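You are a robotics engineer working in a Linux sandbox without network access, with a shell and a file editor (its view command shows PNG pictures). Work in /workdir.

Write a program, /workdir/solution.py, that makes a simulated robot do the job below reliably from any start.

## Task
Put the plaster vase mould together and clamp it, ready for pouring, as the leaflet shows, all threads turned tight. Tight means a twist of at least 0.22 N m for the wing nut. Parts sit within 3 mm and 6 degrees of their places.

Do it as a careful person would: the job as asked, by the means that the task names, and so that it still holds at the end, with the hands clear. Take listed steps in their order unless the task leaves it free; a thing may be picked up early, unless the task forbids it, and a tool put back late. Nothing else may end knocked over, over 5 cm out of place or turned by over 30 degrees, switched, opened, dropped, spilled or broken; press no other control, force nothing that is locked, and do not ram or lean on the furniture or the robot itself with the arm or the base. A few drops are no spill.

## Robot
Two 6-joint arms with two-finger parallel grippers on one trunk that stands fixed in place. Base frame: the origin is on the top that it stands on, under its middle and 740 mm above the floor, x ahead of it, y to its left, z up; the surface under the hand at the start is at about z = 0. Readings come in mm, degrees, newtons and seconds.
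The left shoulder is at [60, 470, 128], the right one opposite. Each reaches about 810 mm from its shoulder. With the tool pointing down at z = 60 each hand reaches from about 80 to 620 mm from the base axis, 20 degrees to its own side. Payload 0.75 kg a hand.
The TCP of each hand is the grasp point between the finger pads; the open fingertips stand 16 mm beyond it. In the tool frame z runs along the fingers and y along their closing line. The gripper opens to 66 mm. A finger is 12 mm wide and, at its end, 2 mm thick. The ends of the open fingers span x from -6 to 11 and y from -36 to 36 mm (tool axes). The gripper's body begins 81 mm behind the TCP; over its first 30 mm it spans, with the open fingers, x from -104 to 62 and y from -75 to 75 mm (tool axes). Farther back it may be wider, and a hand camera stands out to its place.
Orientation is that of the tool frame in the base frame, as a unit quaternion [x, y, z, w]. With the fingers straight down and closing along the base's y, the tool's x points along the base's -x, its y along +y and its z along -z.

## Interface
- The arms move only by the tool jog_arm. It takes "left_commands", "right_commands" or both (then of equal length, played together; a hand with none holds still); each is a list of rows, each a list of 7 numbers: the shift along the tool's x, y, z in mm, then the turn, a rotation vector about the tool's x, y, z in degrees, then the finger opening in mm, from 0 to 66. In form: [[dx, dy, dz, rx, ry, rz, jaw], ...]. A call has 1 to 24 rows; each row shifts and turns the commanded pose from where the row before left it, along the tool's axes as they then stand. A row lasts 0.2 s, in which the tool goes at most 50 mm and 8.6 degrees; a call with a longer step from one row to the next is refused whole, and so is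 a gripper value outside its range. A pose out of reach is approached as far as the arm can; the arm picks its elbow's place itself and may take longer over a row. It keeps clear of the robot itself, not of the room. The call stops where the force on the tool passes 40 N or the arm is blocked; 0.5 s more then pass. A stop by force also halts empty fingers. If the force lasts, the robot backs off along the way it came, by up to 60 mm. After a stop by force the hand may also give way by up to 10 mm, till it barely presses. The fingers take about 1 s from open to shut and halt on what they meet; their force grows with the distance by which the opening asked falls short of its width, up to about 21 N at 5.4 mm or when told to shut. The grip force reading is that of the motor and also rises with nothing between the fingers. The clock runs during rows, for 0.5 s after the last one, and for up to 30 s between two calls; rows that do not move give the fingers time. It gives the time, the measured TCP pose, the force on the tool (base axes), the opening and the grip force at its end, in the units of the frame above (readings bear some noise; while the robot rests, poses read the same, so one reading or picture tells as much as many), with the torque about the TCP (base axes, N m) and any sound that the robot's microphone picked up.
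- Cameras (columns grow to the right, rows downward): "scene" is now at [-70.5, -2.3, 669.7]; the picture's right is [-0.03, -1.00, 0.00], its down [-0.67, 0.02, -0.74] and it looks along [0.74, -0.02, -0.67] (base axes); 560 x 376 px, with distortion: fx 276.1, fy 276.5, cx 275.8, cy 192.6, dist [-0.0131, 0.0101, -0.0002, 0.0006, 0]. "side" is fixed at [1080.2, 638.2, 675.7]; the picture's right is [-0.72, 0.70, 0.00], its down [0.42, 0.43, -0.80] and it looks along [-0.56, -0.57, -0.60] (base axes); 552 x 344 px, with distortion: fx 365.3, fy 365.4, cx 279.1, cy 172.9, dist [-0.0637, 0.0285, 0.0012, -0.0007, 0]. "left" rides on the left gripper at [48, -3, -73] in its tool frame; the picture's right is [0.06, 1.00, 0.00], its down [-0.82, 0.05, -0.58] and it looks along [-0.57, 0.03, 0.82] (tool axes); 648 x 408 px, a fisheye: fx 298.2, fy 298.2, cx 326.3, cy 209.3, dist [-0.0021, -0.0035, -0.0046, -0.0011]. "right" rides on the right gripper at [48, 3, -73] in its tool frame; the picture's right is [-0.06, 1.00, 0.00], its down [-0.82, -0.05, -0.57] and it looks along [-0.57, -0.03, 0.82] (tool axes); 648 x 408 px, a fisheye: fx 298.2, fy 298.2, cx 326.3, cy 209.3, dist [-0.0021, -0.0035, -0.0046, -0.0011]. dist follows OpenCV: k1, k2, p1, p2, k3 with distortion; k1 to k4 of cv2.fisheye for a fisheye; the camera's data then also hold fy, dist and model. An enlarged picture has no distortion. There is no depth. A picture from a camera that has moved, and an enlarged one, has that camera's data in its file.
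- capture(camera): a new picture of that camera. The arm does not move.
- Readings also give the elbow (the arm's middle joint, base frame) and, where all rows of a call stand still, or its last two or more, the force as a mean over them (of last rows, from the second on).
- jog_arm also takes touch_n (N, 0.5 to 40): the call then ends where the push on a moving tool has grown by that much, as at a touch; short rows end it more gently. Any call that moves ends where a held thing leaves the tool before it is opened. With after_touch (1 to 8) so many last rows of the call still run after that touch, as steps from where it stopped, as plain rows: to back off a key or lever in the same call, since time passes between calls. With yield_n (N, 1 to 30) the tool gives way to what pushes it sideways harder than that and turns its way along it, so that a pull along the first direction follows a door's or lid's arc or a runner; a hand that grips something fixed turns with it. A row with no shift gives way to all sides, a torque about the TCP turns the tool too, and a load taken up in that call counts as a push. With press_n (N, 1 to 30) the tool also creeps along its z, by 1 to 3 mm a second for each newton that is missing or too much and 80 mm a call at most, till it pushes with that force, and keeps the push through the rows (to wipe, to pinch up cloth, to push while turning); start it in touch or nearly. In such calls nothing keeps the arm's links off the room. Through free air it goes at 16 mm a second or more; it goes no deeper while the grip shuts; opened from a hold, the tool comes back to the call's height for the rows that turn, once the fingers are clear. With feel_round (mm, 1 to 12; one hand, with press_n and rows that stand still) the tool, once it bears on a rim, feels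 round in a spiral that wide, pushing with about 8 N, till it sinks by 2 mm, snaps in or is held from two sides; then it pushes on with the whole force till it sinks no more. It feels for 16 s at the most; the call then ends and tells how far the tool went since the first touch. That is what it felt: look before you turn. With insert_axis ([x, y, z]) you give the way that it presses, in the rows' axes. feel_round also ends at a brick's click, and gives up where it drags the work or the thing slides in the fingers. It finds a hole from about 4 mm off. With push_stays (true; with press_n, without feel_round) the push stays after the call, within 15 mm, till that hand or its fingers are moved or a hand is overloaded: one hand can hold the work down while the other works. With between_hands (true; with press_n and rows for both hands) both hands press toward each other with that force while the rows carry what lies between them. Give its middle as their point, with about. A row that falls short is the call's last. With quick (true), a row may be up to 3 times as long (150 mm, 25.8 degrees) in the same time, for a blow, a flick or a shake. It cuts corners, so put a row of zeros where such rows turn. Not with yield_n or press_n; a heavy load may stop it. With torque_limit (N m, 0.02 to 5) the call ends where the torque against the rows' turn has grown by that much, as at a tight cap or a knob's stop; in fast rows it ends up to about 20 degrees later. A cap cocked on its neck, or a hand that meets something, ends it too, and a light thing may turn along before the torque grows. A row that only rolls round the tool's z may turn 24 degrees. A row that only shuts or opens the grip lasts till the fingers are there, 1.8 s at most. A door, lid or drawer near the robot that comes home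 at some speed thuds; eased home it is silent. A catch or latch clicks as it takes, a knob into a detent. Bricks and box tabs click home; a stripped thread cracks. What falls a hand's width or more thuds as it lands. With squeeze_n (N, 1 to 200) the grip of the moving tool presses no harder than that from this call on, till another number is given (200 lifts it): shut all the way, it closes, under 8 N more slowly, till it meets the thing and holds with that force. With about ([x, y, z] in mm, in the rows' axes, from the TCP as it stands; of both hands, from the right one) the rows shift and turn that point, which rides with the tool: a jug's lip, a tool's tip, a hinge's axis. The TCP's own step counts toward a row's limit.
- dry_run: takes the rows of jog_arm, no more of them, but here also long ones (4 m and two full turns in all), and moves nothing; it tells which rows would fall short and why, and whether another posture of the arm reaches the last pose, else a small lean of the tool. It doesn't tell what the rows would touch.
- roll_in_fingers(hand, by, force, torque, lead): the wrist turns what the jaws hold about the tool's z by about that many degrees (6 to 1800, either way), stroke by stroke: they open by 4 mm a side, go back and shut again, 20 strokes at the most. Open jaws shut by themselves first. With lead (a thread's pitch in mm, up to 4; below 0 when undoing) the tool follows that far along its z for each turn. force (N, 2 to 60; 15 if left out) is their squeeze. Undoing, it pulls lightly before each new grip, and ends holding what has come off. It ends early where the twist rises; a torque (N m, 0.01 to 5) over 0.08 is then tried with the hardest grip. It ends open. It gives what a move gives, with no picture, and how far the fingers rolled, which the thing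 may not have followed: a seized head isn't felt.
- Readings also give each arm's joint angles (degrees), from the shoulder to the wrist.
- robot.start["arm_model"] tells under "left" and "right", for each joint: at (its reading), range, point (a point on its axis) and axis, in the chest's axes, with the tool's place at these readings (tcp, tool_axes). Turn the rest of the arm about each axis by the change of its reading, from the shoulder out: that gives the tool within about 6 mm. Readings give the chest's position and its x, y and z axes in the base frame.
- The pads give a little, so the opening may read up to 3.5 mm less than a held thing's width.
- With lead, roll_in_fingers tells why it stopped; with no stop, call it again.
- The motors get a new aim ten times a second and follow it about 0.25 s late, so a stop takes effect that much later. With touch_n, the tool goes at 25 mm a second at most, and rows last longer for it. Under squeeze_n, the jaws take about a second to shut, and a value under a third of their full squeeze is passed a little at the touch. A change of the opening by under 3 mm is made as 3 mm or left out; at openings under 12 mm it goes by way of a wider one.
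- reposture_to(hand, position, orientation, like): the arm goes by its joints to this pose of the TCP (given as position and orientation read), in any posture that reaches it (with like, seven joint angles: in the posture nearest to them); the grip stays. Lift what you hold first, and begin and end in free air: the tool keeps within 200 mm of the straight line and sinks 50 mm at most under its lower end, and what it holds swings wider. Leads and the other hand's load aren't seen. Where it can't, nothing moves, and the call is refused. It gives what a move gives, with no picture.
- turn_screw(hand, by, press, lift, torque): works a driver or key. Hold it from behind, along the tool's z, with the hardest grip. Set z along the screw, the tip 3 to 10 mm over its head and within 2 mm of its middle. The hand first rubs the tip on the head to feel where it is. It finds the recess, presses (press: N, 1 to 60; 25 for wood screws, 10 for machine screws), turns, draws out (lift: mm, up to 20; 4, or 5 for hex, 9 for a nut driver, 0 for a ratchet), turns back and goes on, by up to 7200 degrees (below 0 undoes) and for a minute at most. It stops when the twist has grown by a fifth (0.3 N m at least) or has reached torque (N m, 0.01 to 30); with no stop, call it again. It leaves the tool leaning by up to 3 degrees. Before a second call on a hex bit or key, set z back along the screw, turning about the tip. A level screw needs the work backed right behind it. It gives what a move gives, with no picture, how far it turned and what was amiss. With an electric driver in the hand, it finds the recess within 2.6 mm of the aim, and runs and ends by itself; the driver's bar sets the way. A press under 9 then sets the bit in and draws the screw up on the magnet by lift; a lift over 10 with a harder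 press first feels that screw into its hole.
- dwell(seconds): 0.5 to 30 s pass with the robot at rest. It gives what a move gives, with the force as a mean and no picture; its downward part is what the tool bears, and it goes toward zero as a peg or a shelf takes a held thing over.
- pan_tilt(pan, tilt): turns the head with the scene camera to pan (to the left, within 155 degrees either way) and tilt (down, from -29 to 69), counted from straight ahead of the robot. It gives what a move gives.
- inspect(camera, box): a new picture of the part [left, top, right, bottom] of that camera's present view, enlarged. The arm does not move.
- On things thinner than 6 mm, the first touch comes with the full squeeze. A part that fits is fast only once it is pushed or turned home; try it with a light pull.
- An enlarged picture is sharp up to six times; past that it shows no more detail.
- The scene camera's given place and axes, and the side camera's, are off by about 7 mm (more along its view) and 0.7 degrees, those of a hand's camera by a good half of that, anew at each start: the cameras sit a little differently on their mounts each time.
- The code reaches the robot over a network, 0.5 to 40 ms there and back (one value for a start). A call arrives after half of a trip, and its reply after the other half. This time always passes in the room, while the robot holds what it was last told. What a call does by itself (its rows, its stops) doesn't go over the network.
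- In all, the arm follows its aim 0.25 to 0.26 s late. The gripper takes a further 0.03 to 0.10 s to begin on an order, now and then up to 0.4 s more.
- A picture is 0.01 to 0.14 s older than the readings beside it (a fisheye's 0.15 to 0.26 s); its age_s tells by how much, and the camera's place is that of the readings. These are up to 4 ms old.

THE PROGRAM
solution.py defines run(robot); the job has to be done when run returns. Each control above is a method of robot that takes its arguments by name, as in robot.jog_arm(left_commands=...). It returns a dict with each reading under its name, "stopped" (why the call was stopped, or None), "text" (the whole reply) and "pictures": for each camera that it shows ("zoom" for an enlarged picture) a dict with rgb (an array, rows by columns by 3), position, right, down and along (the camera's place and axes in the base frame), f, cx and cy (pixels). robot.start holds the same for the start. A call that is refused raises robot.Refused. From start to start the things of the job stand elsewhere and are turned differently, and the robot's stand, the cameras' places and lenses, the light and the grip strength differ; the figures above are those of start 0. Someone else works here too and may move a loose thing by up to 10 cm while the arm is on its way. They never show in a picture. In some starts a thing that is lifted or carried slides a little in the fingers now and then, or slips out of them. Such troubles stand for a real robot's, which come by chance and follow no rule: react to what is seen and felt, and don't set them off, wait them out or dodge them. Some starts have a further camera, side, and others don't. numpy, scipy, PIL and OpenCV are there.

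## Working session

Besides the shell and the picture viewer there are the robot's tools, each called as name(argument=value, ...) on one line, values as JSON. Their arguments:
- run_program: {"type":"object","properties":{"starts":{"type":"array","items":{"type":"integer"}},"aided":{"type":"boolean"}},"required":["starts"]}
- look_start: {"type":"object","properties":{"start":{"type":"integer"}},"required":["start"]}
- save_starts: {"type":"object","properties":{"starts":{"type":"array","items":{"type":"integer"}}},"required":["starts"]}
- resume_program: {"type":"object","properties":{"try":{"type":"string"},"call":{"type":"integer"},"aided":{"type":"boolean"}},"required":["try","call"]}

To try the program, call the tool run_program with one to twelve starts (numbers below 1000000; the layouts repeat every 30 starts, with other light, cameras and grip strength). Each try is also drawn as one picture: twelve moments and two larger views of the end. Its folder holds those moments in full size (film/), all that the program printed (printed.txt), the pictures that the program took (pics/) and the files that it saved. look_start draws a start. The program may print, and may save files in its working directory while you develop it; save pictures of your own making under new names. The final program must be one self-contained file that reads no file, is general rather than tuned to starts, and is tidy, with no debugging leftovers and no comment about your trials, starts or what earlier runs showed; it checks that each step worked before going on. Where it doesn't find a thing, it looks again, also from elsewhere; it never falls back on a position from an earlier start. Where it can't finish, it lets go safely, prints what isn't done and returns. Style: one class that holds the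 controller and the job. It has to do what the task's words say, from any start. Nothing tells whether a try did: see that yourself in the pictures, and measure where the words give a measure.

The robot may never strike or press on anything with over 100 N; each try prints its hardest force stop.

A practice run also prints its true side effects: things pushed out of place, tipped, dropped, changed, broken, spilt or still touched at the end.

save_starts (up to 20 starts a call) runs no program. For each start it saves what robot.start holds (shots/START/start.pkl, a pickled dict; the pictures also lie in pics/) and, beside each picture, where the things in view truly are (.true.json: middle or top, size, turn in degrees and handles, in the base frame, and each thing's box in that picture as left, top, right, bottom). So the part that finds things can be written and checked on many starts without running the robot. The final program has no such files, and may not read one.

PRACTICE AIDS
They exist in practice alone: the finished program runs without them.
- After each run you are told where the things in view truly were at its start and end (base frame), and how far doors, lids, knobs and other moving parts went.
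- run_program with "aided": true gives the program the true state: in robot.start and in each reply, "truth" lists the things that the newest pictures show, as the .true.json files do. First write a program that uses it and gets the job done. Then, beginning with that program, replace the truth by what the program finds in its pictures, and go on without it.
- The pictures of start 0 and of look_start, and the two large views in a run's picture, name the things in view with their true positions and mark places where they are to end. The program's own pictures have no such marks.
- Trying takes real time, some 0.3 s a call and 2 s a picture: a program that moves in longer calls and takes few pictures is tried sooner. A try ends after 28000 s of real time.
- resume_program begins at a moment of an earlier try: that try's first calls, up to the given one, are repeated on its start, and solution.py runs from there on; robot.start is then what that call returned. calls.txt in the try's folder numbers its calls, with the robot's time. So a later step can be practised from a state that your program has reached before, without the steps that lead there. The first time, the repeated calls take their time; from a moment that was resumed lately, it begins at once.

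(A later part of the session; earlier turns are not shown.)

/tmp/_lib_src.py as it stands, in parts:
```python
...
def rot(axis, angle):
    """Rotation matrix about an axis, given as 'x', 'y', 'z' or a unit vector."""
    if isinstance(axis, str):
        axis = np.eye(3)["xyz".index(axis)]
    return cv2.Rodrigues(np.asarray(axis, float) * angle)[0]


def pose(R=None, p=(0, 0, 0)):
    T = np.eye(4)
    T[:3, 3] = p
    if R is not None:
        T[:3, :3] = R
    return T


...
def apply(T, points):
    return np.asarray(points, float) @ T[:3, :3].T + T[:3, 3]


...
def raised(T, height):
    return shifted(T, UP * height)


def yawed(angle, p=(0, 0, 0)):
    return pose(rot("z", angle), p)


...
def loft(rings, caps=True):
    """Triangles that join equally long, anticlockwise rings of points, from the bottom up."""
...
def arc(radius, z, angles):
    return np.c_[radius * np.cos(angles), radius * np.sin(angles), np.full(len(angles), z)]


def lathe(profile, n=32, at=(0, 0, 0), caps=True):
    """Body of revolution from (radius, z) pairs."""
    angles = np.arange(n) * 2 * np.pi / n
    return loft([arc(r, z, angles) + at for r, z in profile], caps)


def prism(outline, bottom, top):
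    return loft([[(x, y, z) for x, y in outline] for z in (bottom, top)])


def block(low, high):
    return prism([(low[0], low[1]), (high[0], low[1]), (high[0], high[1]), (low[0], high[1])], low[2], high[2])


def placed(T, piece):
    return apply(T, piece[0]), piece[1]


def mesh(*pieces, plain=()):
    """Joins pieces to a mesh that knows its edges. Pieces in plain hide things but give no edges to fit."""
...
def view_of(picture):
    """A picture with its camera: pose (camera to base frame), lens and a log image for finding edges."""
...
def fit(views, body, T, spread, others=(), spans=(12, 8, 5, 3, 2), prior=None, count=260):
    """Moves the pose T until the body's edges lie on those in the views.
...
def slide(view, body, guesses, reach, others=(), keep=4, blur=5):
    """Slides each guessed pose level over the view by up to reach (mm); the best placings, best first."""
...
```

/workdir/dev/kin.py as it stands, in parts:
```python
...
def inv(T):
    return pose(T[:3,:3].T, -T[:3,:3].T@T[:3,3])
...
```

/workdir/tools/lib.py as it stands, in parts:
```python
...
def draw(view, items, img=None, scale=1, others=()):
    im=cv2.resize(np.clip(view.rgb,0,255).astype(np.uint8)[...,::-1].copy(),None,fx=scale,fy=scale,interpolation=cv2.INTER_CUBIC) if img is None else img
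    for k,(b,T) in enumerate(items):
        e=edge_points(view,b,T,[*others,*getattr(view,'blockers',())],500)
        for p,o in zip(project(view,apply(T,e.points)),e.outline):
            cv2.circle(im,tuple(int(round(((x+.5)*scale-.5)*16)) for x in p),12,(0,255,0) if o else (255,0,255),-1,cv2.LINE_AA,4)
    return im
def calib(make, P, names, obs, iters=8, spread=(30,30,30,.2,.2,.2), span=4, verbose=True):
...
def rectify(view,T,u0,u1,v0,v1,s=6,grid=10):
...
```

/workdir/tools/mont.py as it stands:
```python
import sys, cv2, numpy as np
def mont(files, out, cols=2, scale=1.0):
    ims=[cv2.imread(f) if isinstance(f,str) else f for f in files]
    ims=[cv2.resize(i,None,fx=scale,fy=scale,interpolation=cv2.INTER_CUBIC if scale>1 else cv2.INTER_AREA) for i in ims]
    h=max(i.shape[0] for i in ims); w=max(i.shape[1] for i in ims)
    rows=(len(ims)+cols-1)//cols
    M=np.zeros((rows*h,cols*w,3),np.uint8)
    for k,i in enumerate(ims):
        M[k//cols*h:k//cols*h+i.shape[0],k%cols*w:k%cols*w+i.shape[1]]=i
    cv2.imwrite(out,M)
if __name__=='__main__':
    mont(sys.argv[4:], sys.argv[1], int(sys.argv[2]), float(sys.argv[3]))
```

View /workdir/view/a.png

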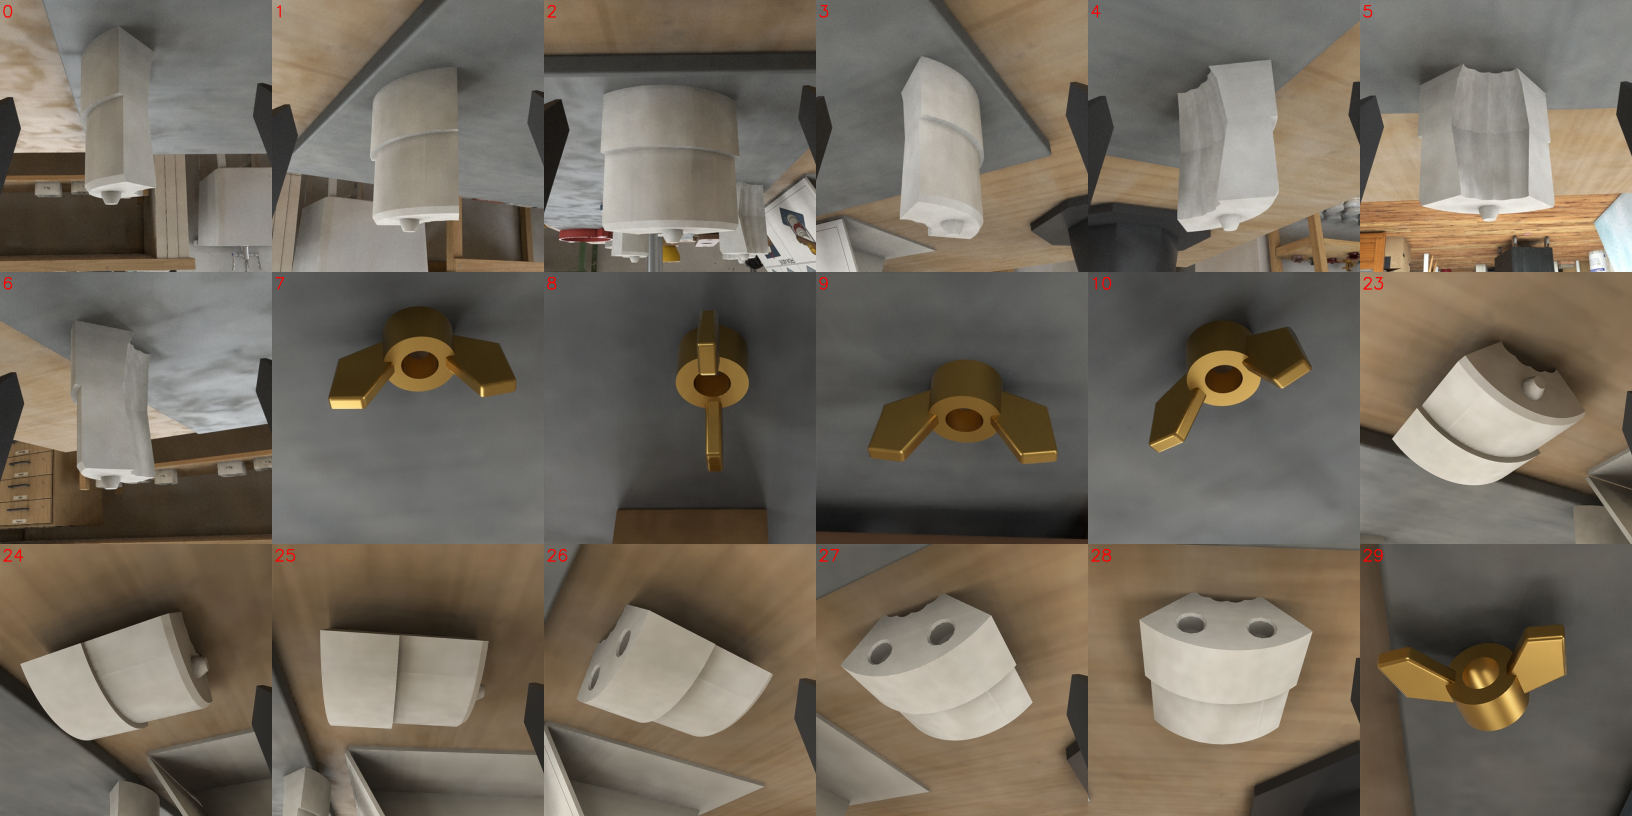

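```bash
cd /workdir; cat > dev/cal_parts.py <<'E'
import sys; sys.path.insert(0,'/workdir/tools'); sys.path.insert(0,'/workdir/dev')
from lib import *
def side(P):
    g=P.get; rings=[]
    u=np.linspace(-1,1,13); fl=np.abs(np.sin((u+1)*1.5*np.pi))
    for z,R,r in ((0,g('R0'),g('r0')),(g('zl')-8,g('R0'),g('r1')),(g('zl'),g('R0'),g('r2')),(g('zl')+.01,g('R1'),g('r2')),(g('zl')+12,g('R1'),g('r3')),(70-g('ch'),g('R1'),g('r4')),(70,g('R2'),g('r5'))):
        rings.append(np.vstack([arc(R,z,u*(np.pi/4-g('gap')/R)),arc(r+g('fl')*fl,z,-u*(np.pi/4-g('gap')/r))]))
    pcs=[loft(rings),lathe([(g('s0'),70),(g('s1'),76)],12,(g('sr'),0,0))]
    for s in (-1,1):
        a=rad(s*g('ka')); pcs.append(lathe([(g('k0')-.3,-.05),(g('k0'),-.04)],16,(g('kr')*np.cos(a),g('kr')*np.sin(a),0),caps=False))
    return mesh(*pcs)
PS=dict(R0=51,R1=48,R2=46.5,zl=34,ch=3,r0=22,r1=25,r2=26,r3=24,r4=21,r5=21,fl=1.5,gap=.2,s0=5,s1=3,sr=36,ka=23,kr=39,k0=5.7)
def nut(P):
    g=P.get
    w=prism([(g('a0'),g('a1')),(g('b0'),g('b1')),(g('c0'),g('c1')),(g('d0'),g('d1')),(g('e0'),g('e1')),((g('e0')+g('a0'))/2,(g('e1')+g('a1'))/2)],-g('t'),g('t'))
    return mesh(lathe([(g('R'),0),(g('R'),g('H'))],24),lathe([(g('r')+.1,g('H')+.04),(g('r'),g('H')+.05)],16,caps=False),lathe([(g('r'),-.05),(g('r')+.1,-.04)],16,caps=False),*[placed(pose(rot('z',a)@rot('x',np.pi/2)),w) for a in (0,np.pi)])
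PN=dict(R=8.5,H=10,r=4.3,t=1.75,a0=7,a1=2,b0=18,b1=9,c0=21,c1=20,d0=15,d1=22,e0=6.5,e1=10)
def hoop(P):
    g=P.get
    pcs=[lathe([(g('r'),0),(g('R'),0),(g('R'),g('H')),(g('r'),g('H')),(g('r'),0)],48,caps=False)]
    for a in (0,np.pi): pcs.append(placed(yawed(a),block((-g('w'),g('R')-.5,g('l0')),(g('w'),g('L'),g('l1')))))
    return mesh(*pcs)
PH=dict(r=48.5,R=52,H=14,w=6,L=69,l0=0,l1=16)
def collar(P):
    g=P.get
    pcs=[lathe([(g('r'),0),(g('R'),0),(g('R'),g('H')),(g('r'),g('H')),(g('r'),0)],48,caps=False)]
    return mesh(*pcs)
PC=dict(r=20,R=47,H=18)
def funnel(P):
    g=P.get
    return mesh(lathe([(g('r0')-2,0),(g('r0'),0),(g('r1'),g('z1')),(g('r2'),g('z2')),(g('r3'),g('z3')),(27,54),(g('ri'),54),(g('r3')-2.5,g('z3')),(g('r1')-2,g('z1')),(g('r0')-2,0)],32,caps=False))
PF=dict(r0=9,r1=9,z1=14,r2=13,z2=16,r3=27,z3=44,ri=24.5)
def yoke(P):
    g=P.get; c=g('c'); d=g('d')
    pcs=[prism([(-95,-22+d),(-95+c,-22),(95-c,-22),(95,-22+d),(95,22-d),(95-c,22),(-95+c,22),(-95,22-d)],0,10)]
    for x,r in ((0,g('r')),(-g('x'),g('h')),(g('x'),g('h'))): pcs.append(lathe([(r+.1,10.04),(r,10.05)],16,(x,0,0),caps=False))
    return mesh(*pcs)
PY=dict(c=8,d=8,r=11,h=5,x=78)
def centred(m,R,c): 
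    p=m.points@R.T; return pose(R,np.array(c)-(p.min(0)+p.max(0))/2)
def init(v,m,Ts,reach=25,spread=(8,8,8,.05,.05,.06)):
    best=None
    for G in slide(v,m,[raised(T,dz) for T in Ts for dz in (-8,0,8)],reach,keep=6,blur=15):
        r=fit([v],m,G,spread,spans=(30,20,14,10,8,5,3))
        if best is None or r.score>best.score: best=r
    return [v,best.pose]
if __name__=='__main__':
    D=[p for s in (3,9) for p in pickle.load(open(f'runs/010_start{s}/data.pkl','rb'))['pics']]
    V=lambda i:view_of(D[i]['pic']); ims=[]; res={}
    def do(name,mk,P,groups,fixed=()):
        m=mk(P); obs=[init(V(i),m,[centred(m,R,c) for R in Rs]) for ids,Rs,c in groups for i in ids]
        for sp in (20,12,6,4): calib(mk,P,[n for n in P if n not in fixed],obs,span=sp,iters=6,verbose=sp==4,spread=(3,3,3,.02,.02,.02))
        m=mk(P); ims.extend(draw(v,[(m,T)]) for v,T in obs[::max(1,len(obs)//4)][:4]); res[name]=(P,obs)
    Z=lambda a:rot('z',rad(a))
    do('side',side,PS,[(range(7),[Z(-99)],(395,-422,50)),(range(23,29),[Z(a)@rot('y',-np.pi/2) for a in (-1,179)],(226,-340,18))],('R0',))
    do('nut',nut,PN,[(range(7,11),[Z(90)],(405,225,23)),([29],[Z(-161)@rot('x',a) for a in (-np.pi/2,np.pi/2)],(315,60,21))],('R',))
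    do('hoop',hoop,PH,[(range(11,14),[Z(138)],(575,173,20)),(range(30,33),[Z(90)],(533,151,20))],('R',))
    do('collar',collar,PC,[(range(14,17),[Z(24)],(526,371,21)),(range(33,36),[Z(131)],(549,340,21))],('R',))
    do('funnel',funnel,PF,[(range(17,20),[Z(0)],(415,315,41)),(range(36,39),[Z(0)],(418,296,41))])
    do('yoke',yoke,PY,[(range(20,23),[Z(90)],(330,240,29)),(range(39,42),[Z(90)],(333,221,29))])
    mont(ims,'view/a.png',6,0.5); pickle.dump(res,open('/tmp/parts.pkl','wb'))
E
python3 dev/cal_parts.py
```

```text
{'R1': 48.01, 'R2': 46.09, 'zl': 32.07, 'ch': 2.92, 'r0': 21.12, 'r1': 27.04, 'r2': 27.98, 'r3': 26.0, 'r4': 21.98, 'r5': 22.91, 'fl': -0.32, 'gap': 0.34, 's0': 5.29, 's1': 3.23, 'sr': 34.94, 'ka': 21.19, 'kr': 40.16, 'k0': 5.52} [0.83 0.86 0.85 0.73 0.85 0.86 0.8  0.92 0.6  0.98 0.78 0.82 0.91]
{'H': 10.91, 'r': 4.29, 't': 1.66, 'a0': 8.48, 'a1': 3.35, 'b0': 18.69, 'b1': 8.02, 'c0': 20.64, 'c1': 20.63, 'd0': 13.03, 'd1': 21.69, 'e0': 6.02, 'e1': 10.79} [0.82 0.68 0.81 0.79 0.76]
{'r': 52.0, 'H': 16.0, 'w': 6.26, 'L': 68.75, 'l0': -0.19, 'l1': 16.07} [0.67 0.66 0.66 0.7  0.69 0.7 ]
{'r': 20.63, 'H': 16.46} [0.87 0.87 0.83 0.83 0.86 0.82]
{'r0': 11.06, 'r1': 4.56, 'z1': 9.09, 'r2': 16.01, 'z2': 18.15, 'r3': 26.92, 'z3': 39.9, 'ri': 23.85} [0.79 0.78 0.46 0.78 0.8  0.78]
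{'c': 8.03, 'd': 8.03, 'r': 11.79, 'h': 4.75, 'x': 78.07} [0.85 0.71 0.79 0.9  0.76 0.74]
```

View /workdir/view/a.png

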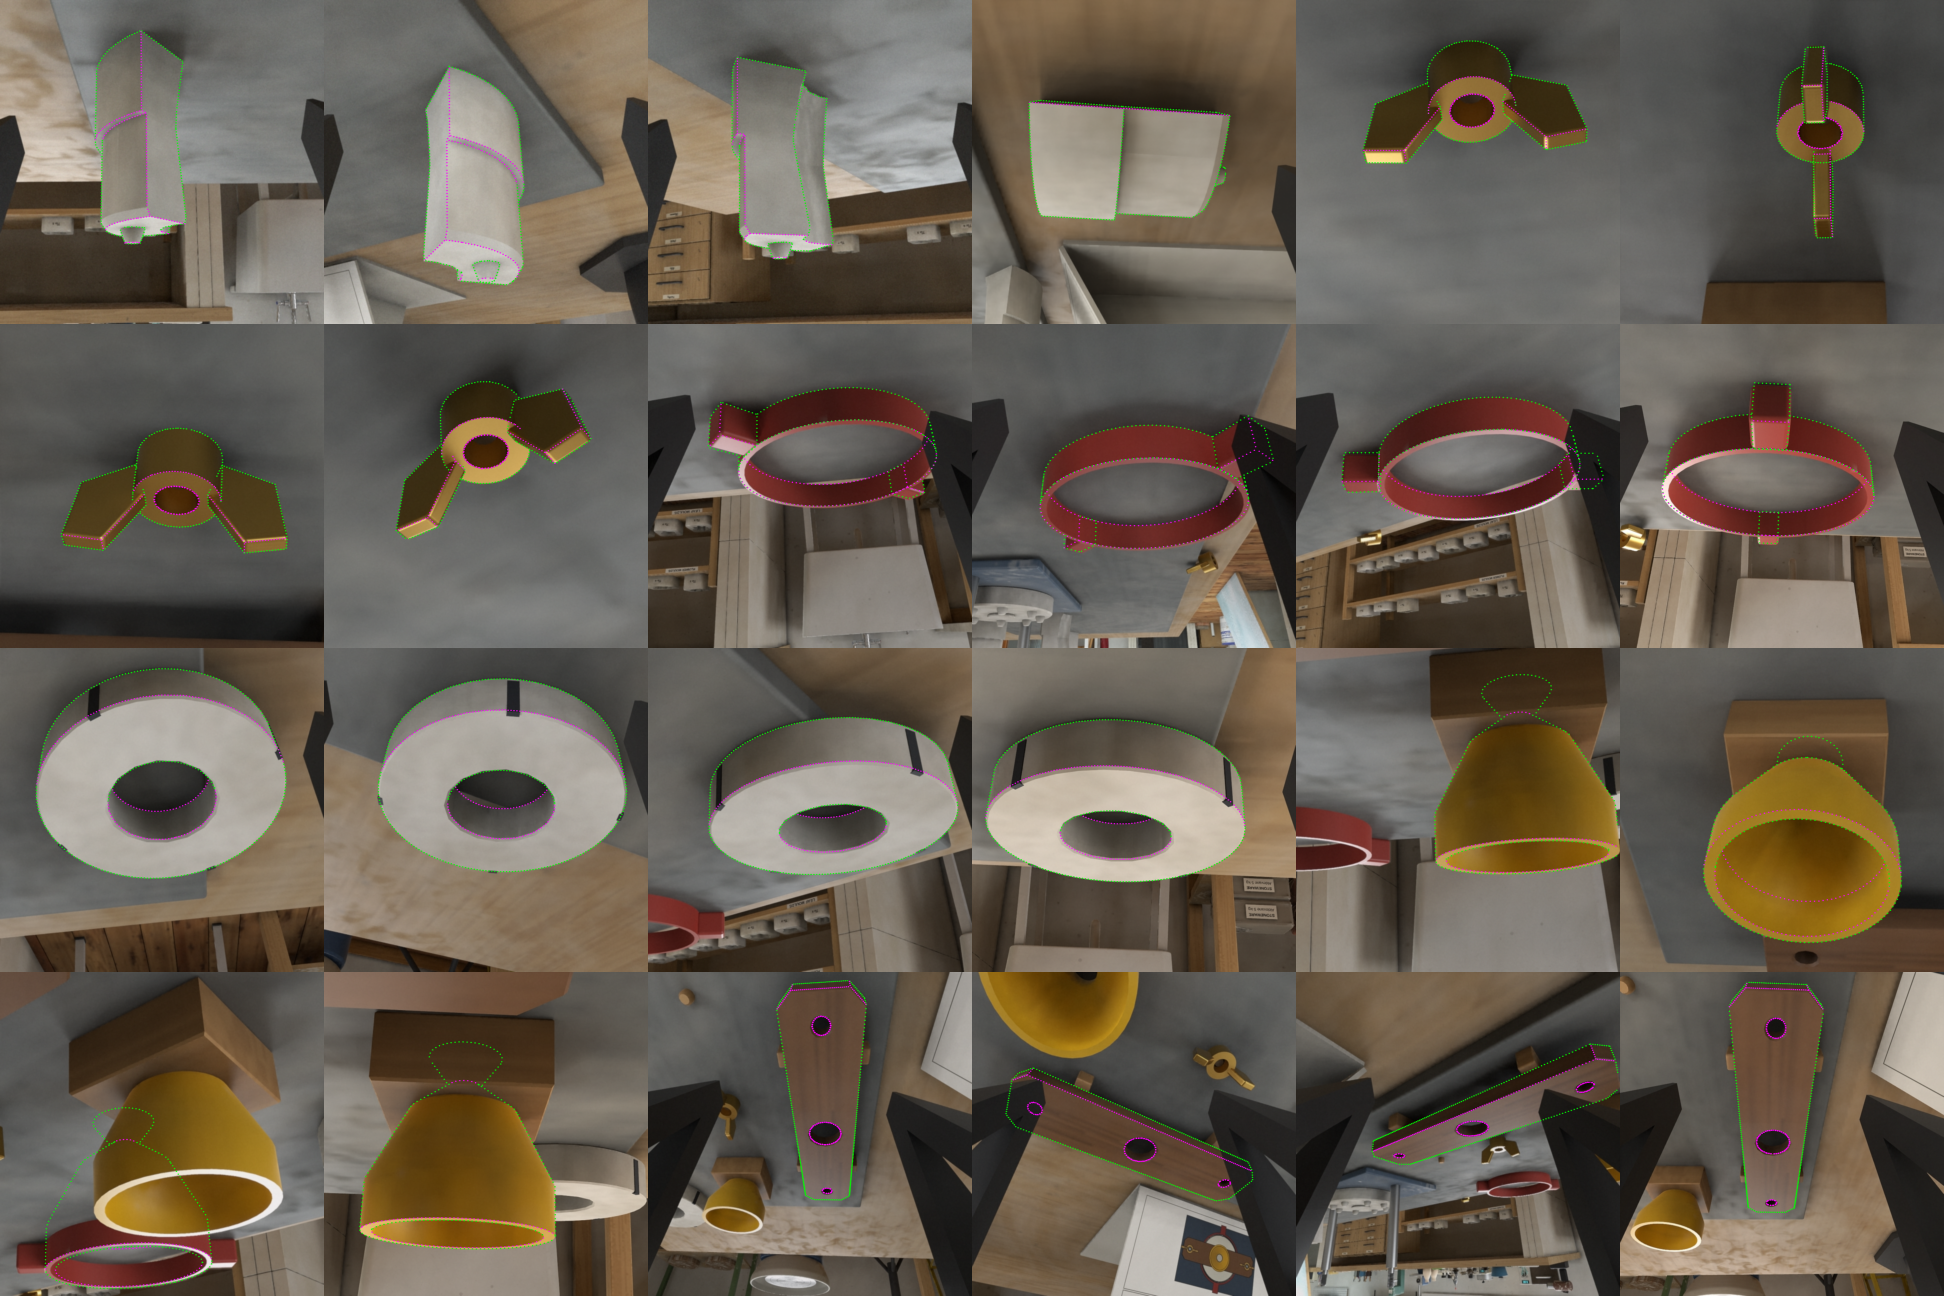

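```bash
cd /workdir; cat > /tmp/a.py <<'E'
import sys; sys.path.insert(0,'/workdir/tools'); sys.path.insert(0,'/workdir/dev')
from cal_parts import *
R=pickle.load(open('/tmp/parts.pkl','rb')); ims=[]
P,obs=R['side']; X=rot('x',np.pi/2)
v,T=obs[6]; e=apply(inv(T),v.pose[:3,3]); a=np.sign(e[1])*np.pi/4
ims.append(rectify(v,T@pose(rot('z',a)@X),-5,75,-3,77,6,5))
v,T=obs[12]; ims.append(rectify(v,T,-10,70,-40,40,6,5))
D=pickle.load(open('runs/007_start0/data.pkl','rb'))['pics']; m=side(P)
v=view_of(D[5]['pic']); v,T=init(v,m,[centred(m,rot('z',rad(-138)),(342,-330,50))]); ims.append(rectify(v,T@pose(None,(0,0,70)),-10,70,-40,40,6,5))
P,obs=R['hoop']; v,T=obs[1]; ims.append(rectify(v,T@pose(None,(0,0,16)),-10,70,-10,70,6,5))
P,obs=R['collar']; v,T=obs[0]; ims.append(rectify(v,T@pose(None,(0,0,P['H'])),-60,60,-60,60,4,5))
P,obs=R['nut']; v,T=obs[2]; ims.append(rectify(v,T@pose(X,(0,-1.6*np.sign(-apply(inv(T),v.pose[:3,3])[1]),0)),-24,24,-10,38,10,5))
p=json.load(open(f'runs/004_start0/pics/007_zoom.json')); p['rgb']=cv2.imread(f'runs/004_start0/pics/007_zoom.png')[...,::-1]; v=view_of(p)
m=funnel(dict(r0=9,r1=9,z1=16,r2=15,z2=16.1,r3=27,z3=40,ri=24)); v,T=init(v,m,[pose(None,(416,286,12))],spread=(10,10,3,.01,.01,.01))
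e=v.pose[:3,3]-T[:3,3]; ims.append(rectify(v,pose(rot('z',np.arctan2(e[1],e[0])+np.pi/2)@X,T[:3,3]),-40,40,-10,70,6,5)); ims.append(cv2.resize(draw(v,[(m,T)],scale=4)[230:630,1200:1600],(480,480)))
mont(ims,'view/a.png',4)
E
python3 /tmp/a.py
```

```text
(no output)
```

View /workdir/view/a.png

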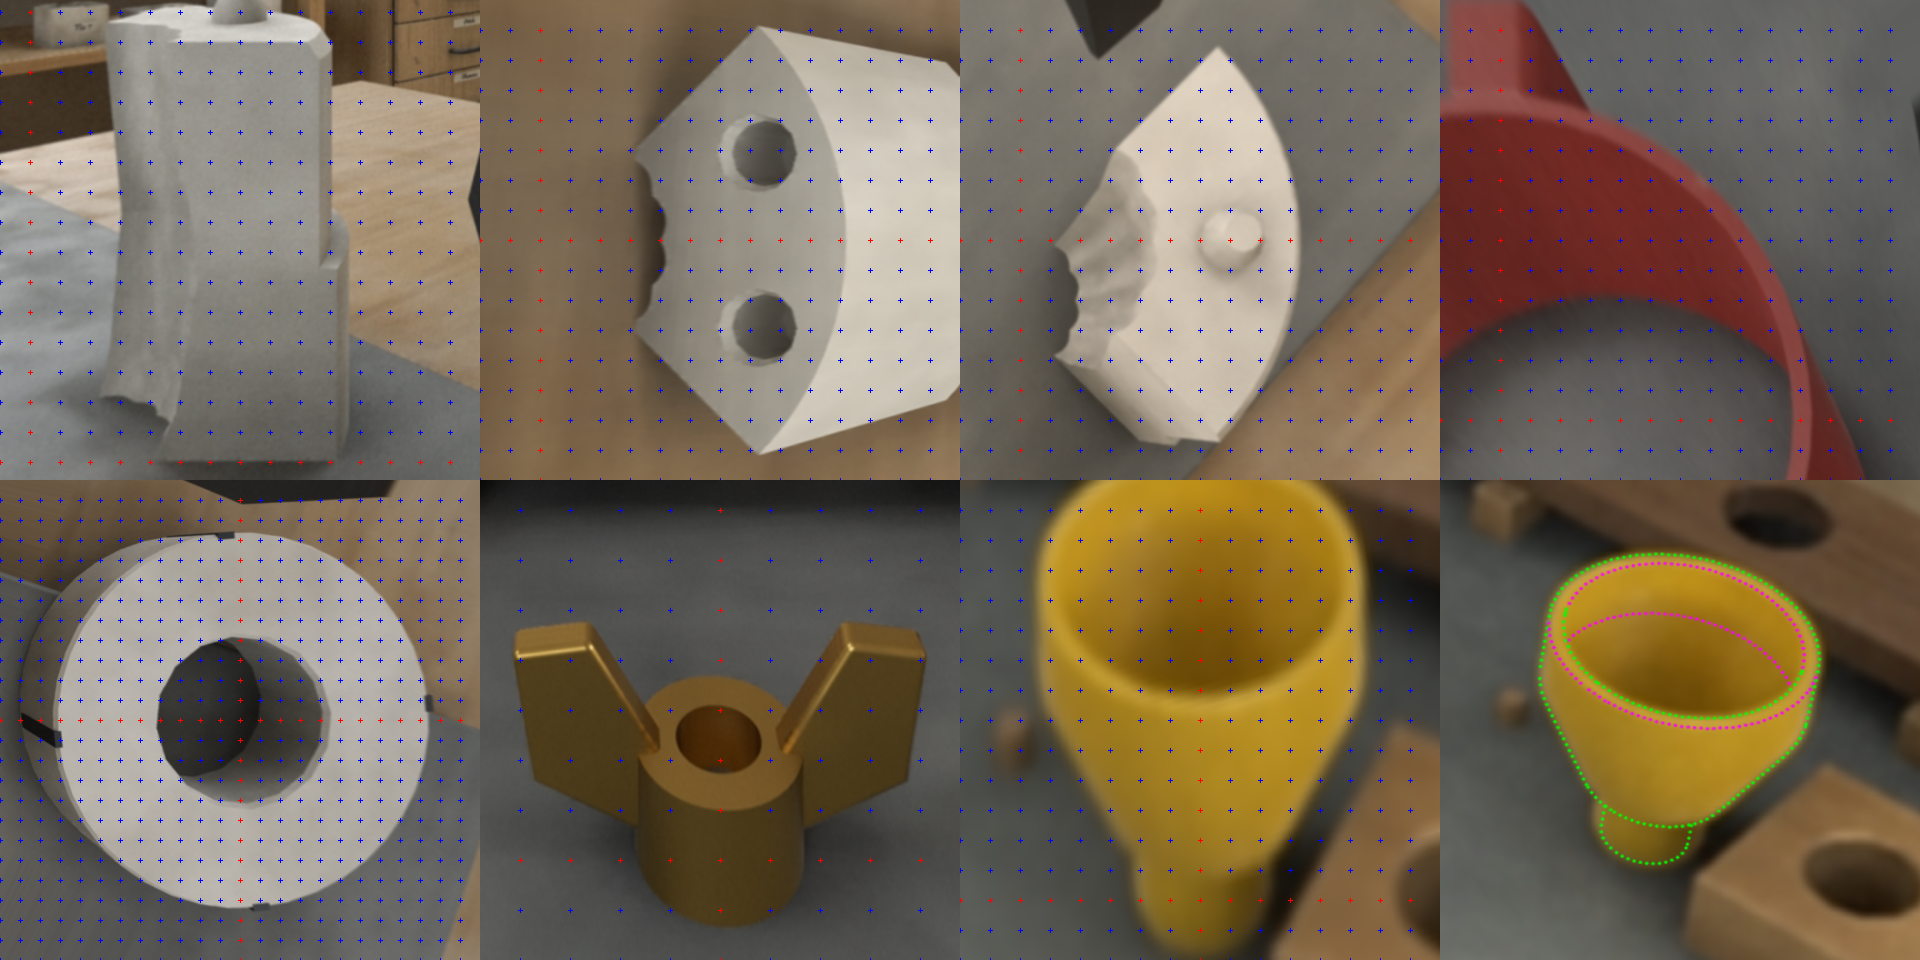

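```bash
cd /workdir && ls -R src dev tools && cat src/00_head.py src/10_geom.py src/20_mesh.py
```

```text
dev:
cal_base.py
cal_parts.py
ex.py
kin.py

src:
00_head.py
10_geom.py
20_mesh.py
40_vision.py

tools:
lay.py
lib.py
mont.py
"""Puts the plaster vase mould together and clamps it, as the leaflet shows."""
from types import SimpleNamespace as Record

import cv2
import numpy as np
from numpy import radians as rad
from numpy.linalg import norm
from scipy.spatial.transform import Rotation

UP = np.array([0.0, 0.0, 1.0])


# ---------------------------------------------------------------- frames (mm, radians, 4 x 4 poses)

def rot(axis, angle):
    """Rotation matrix about an axis, given as 'x', 'y', 'z' or a unit vector."""
    if isinstance(axis, str):
        axis = np.eye(3)["xyz".index(axis)]
    return cv2.Rodrigues(np.asarray(axis, float) * angle)[0]


def pose(R=None, p=(0, 0, 0)):
    T = np.eye(4)
    T[:3, 3] = p
    if R is not None:
        T[:3, :3] = R
    return T


def inv(T):
    return pose(T[:3, :3].T, -T[:3, :3].T @ T[:3, 3])


def apply(T, points):
    return np.asarray(points, float) @ T[:3, :3].T + T[:3, 3]


def unit(v):
    return v / np.maximum(norm(v, axis=-1, keepdims=True), 1e-9)


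def rotvec(R):
    return Rotation.from_matrix(R).as_rotvec()


def nudged(T, d):
    """T shifted by d[:3] and turned about its own origin by d[3:], both in the outer axes."""
    return pose(cv2.Rodrigues(np.asarray(d[3:], float))[0] @ T[:3, :3], T[:3, 3] + d[:3])


def offset(T, origin):
    """The nudge that takes origin to T."""
    return np.r_[T[:3, 3] - origin[:3, 3], rotvec(T[:3, :3] @ origin[:3, :3].T)]


def shifted(T, shift):
    return pose(T[:3, :3], T[:3, 3] + shift)


def raised(T, height):
    return shifted(T, UP * height)


def yawed(angle, p=(0, 0, 0)):
    return pose(rot("z", angle), p)


def yaw_of(T):
    return np.arctan2(T[1, 0], T[0, 0])


def lean_of(T):
    """Angle between the pose's z and the vertical."""
    return np.arccos(np.clip(T[2, 2], -1, 1))


def wrapped(angle, period=2 * np.pi):
    return (angle + period / 2) % period - period / 2


# ---------------------------------------------------------------- meshes

def loft(rings, caps=True):
    """Triangles that join equally long, anticlockwise rings of points, from the bottom up."""
    rings = np.asarray(rings, float)
    count, n = rings.shape[:2]
    faces = []
    for k in range(count - 1):
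        for i in range(n):
            a, b = k * n + i, k * n + (i + 1) % n
            faces += [(a, b, b + n), (a, b + n, a + n)]
    for i in range(n // 2 - 1 if caps else 0):
        j, top = n - 1 - i, (count - 1) * n
        faces += [(i, j, i + 1), (i + 1, j, j - 1), (top + i, top + i + 1, top + j), (top + i + 1, top + j - 1, top + j)]
    return rings.reshape(-1, 3), np.array(faces)


def arc(radius, z, angles):
    return np.c_[radius * np.cos(angles), radius * np.sin(angles), np.full(len(angles), z)]


def lathe(profile, n=32, at=(0, 0, 0), caps=True):
    """Body of revolution from (radius, z) pairs."""
    angles = np.arange(n) * 2 * np.pi / n
    return loft([arc(r, z, angles) + at for r, z in profile], caps)


def prism(outline, bottom, top):
    return loft([[(x, y, z) for x, y in outline] for z in (bottom, top)])


def block(low, high):
    return prism([(low[0], low[1]), (high[0], low[1]), (high[0], high[1]), (low[0], high[1])], low[2], high[2])


def placed(T, piece):
    return apply(T, piece[0]), piece[1]


def mesh(*pieces, plain=()):
    """Joins pieces to a mesh that knows its edges. Pieces in plain hide things but give no edges to fit."""
    every = [*pieces, *plain]
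    starts = np.cumsum([0] + [len(points) for points, _ in every])
    points = np.vstack([points for points, _ in every])
    faces = np.vstack([faces + start for (_, faces), start in zip(every, starts)])
    corners = points[faces]
    normals = unit(np.cross(corners[:, 1] - corners[:, 0], corners[:, 2] - corners[:, 0]))
    beside = {}
    for k, face in enumerate(faces.tolist()):
        for a, b in zip(face, face[1:] + face[:1]):
            if a < starts[len(pieces)]:
                beside.setdefault((min(a, b), max(a, b)), []).append(k)
    edges = np.array(list(beside), int).reshape(-1, 2)
    pairs = np.array([(k[0], k[-1]) for k in beside.values()], int).reshape(-1, 2)
    bend = np.sum(normals[pairs[:, 0]] * normals[pairs[:, 1]], axis=1)
    sharp = (bend < np.cos(rad(35))) | (pairs[:, 0] == pairs[:, 1])
    middle = (points.min(0) + points.max(0)) / 2
    return Record(points=points, faces=faces, normals=normals, edges=edges, pairs=pairs, sharp=sharp,
                  middle=middle, radius=norm(points - middle, axis=1).max())
```

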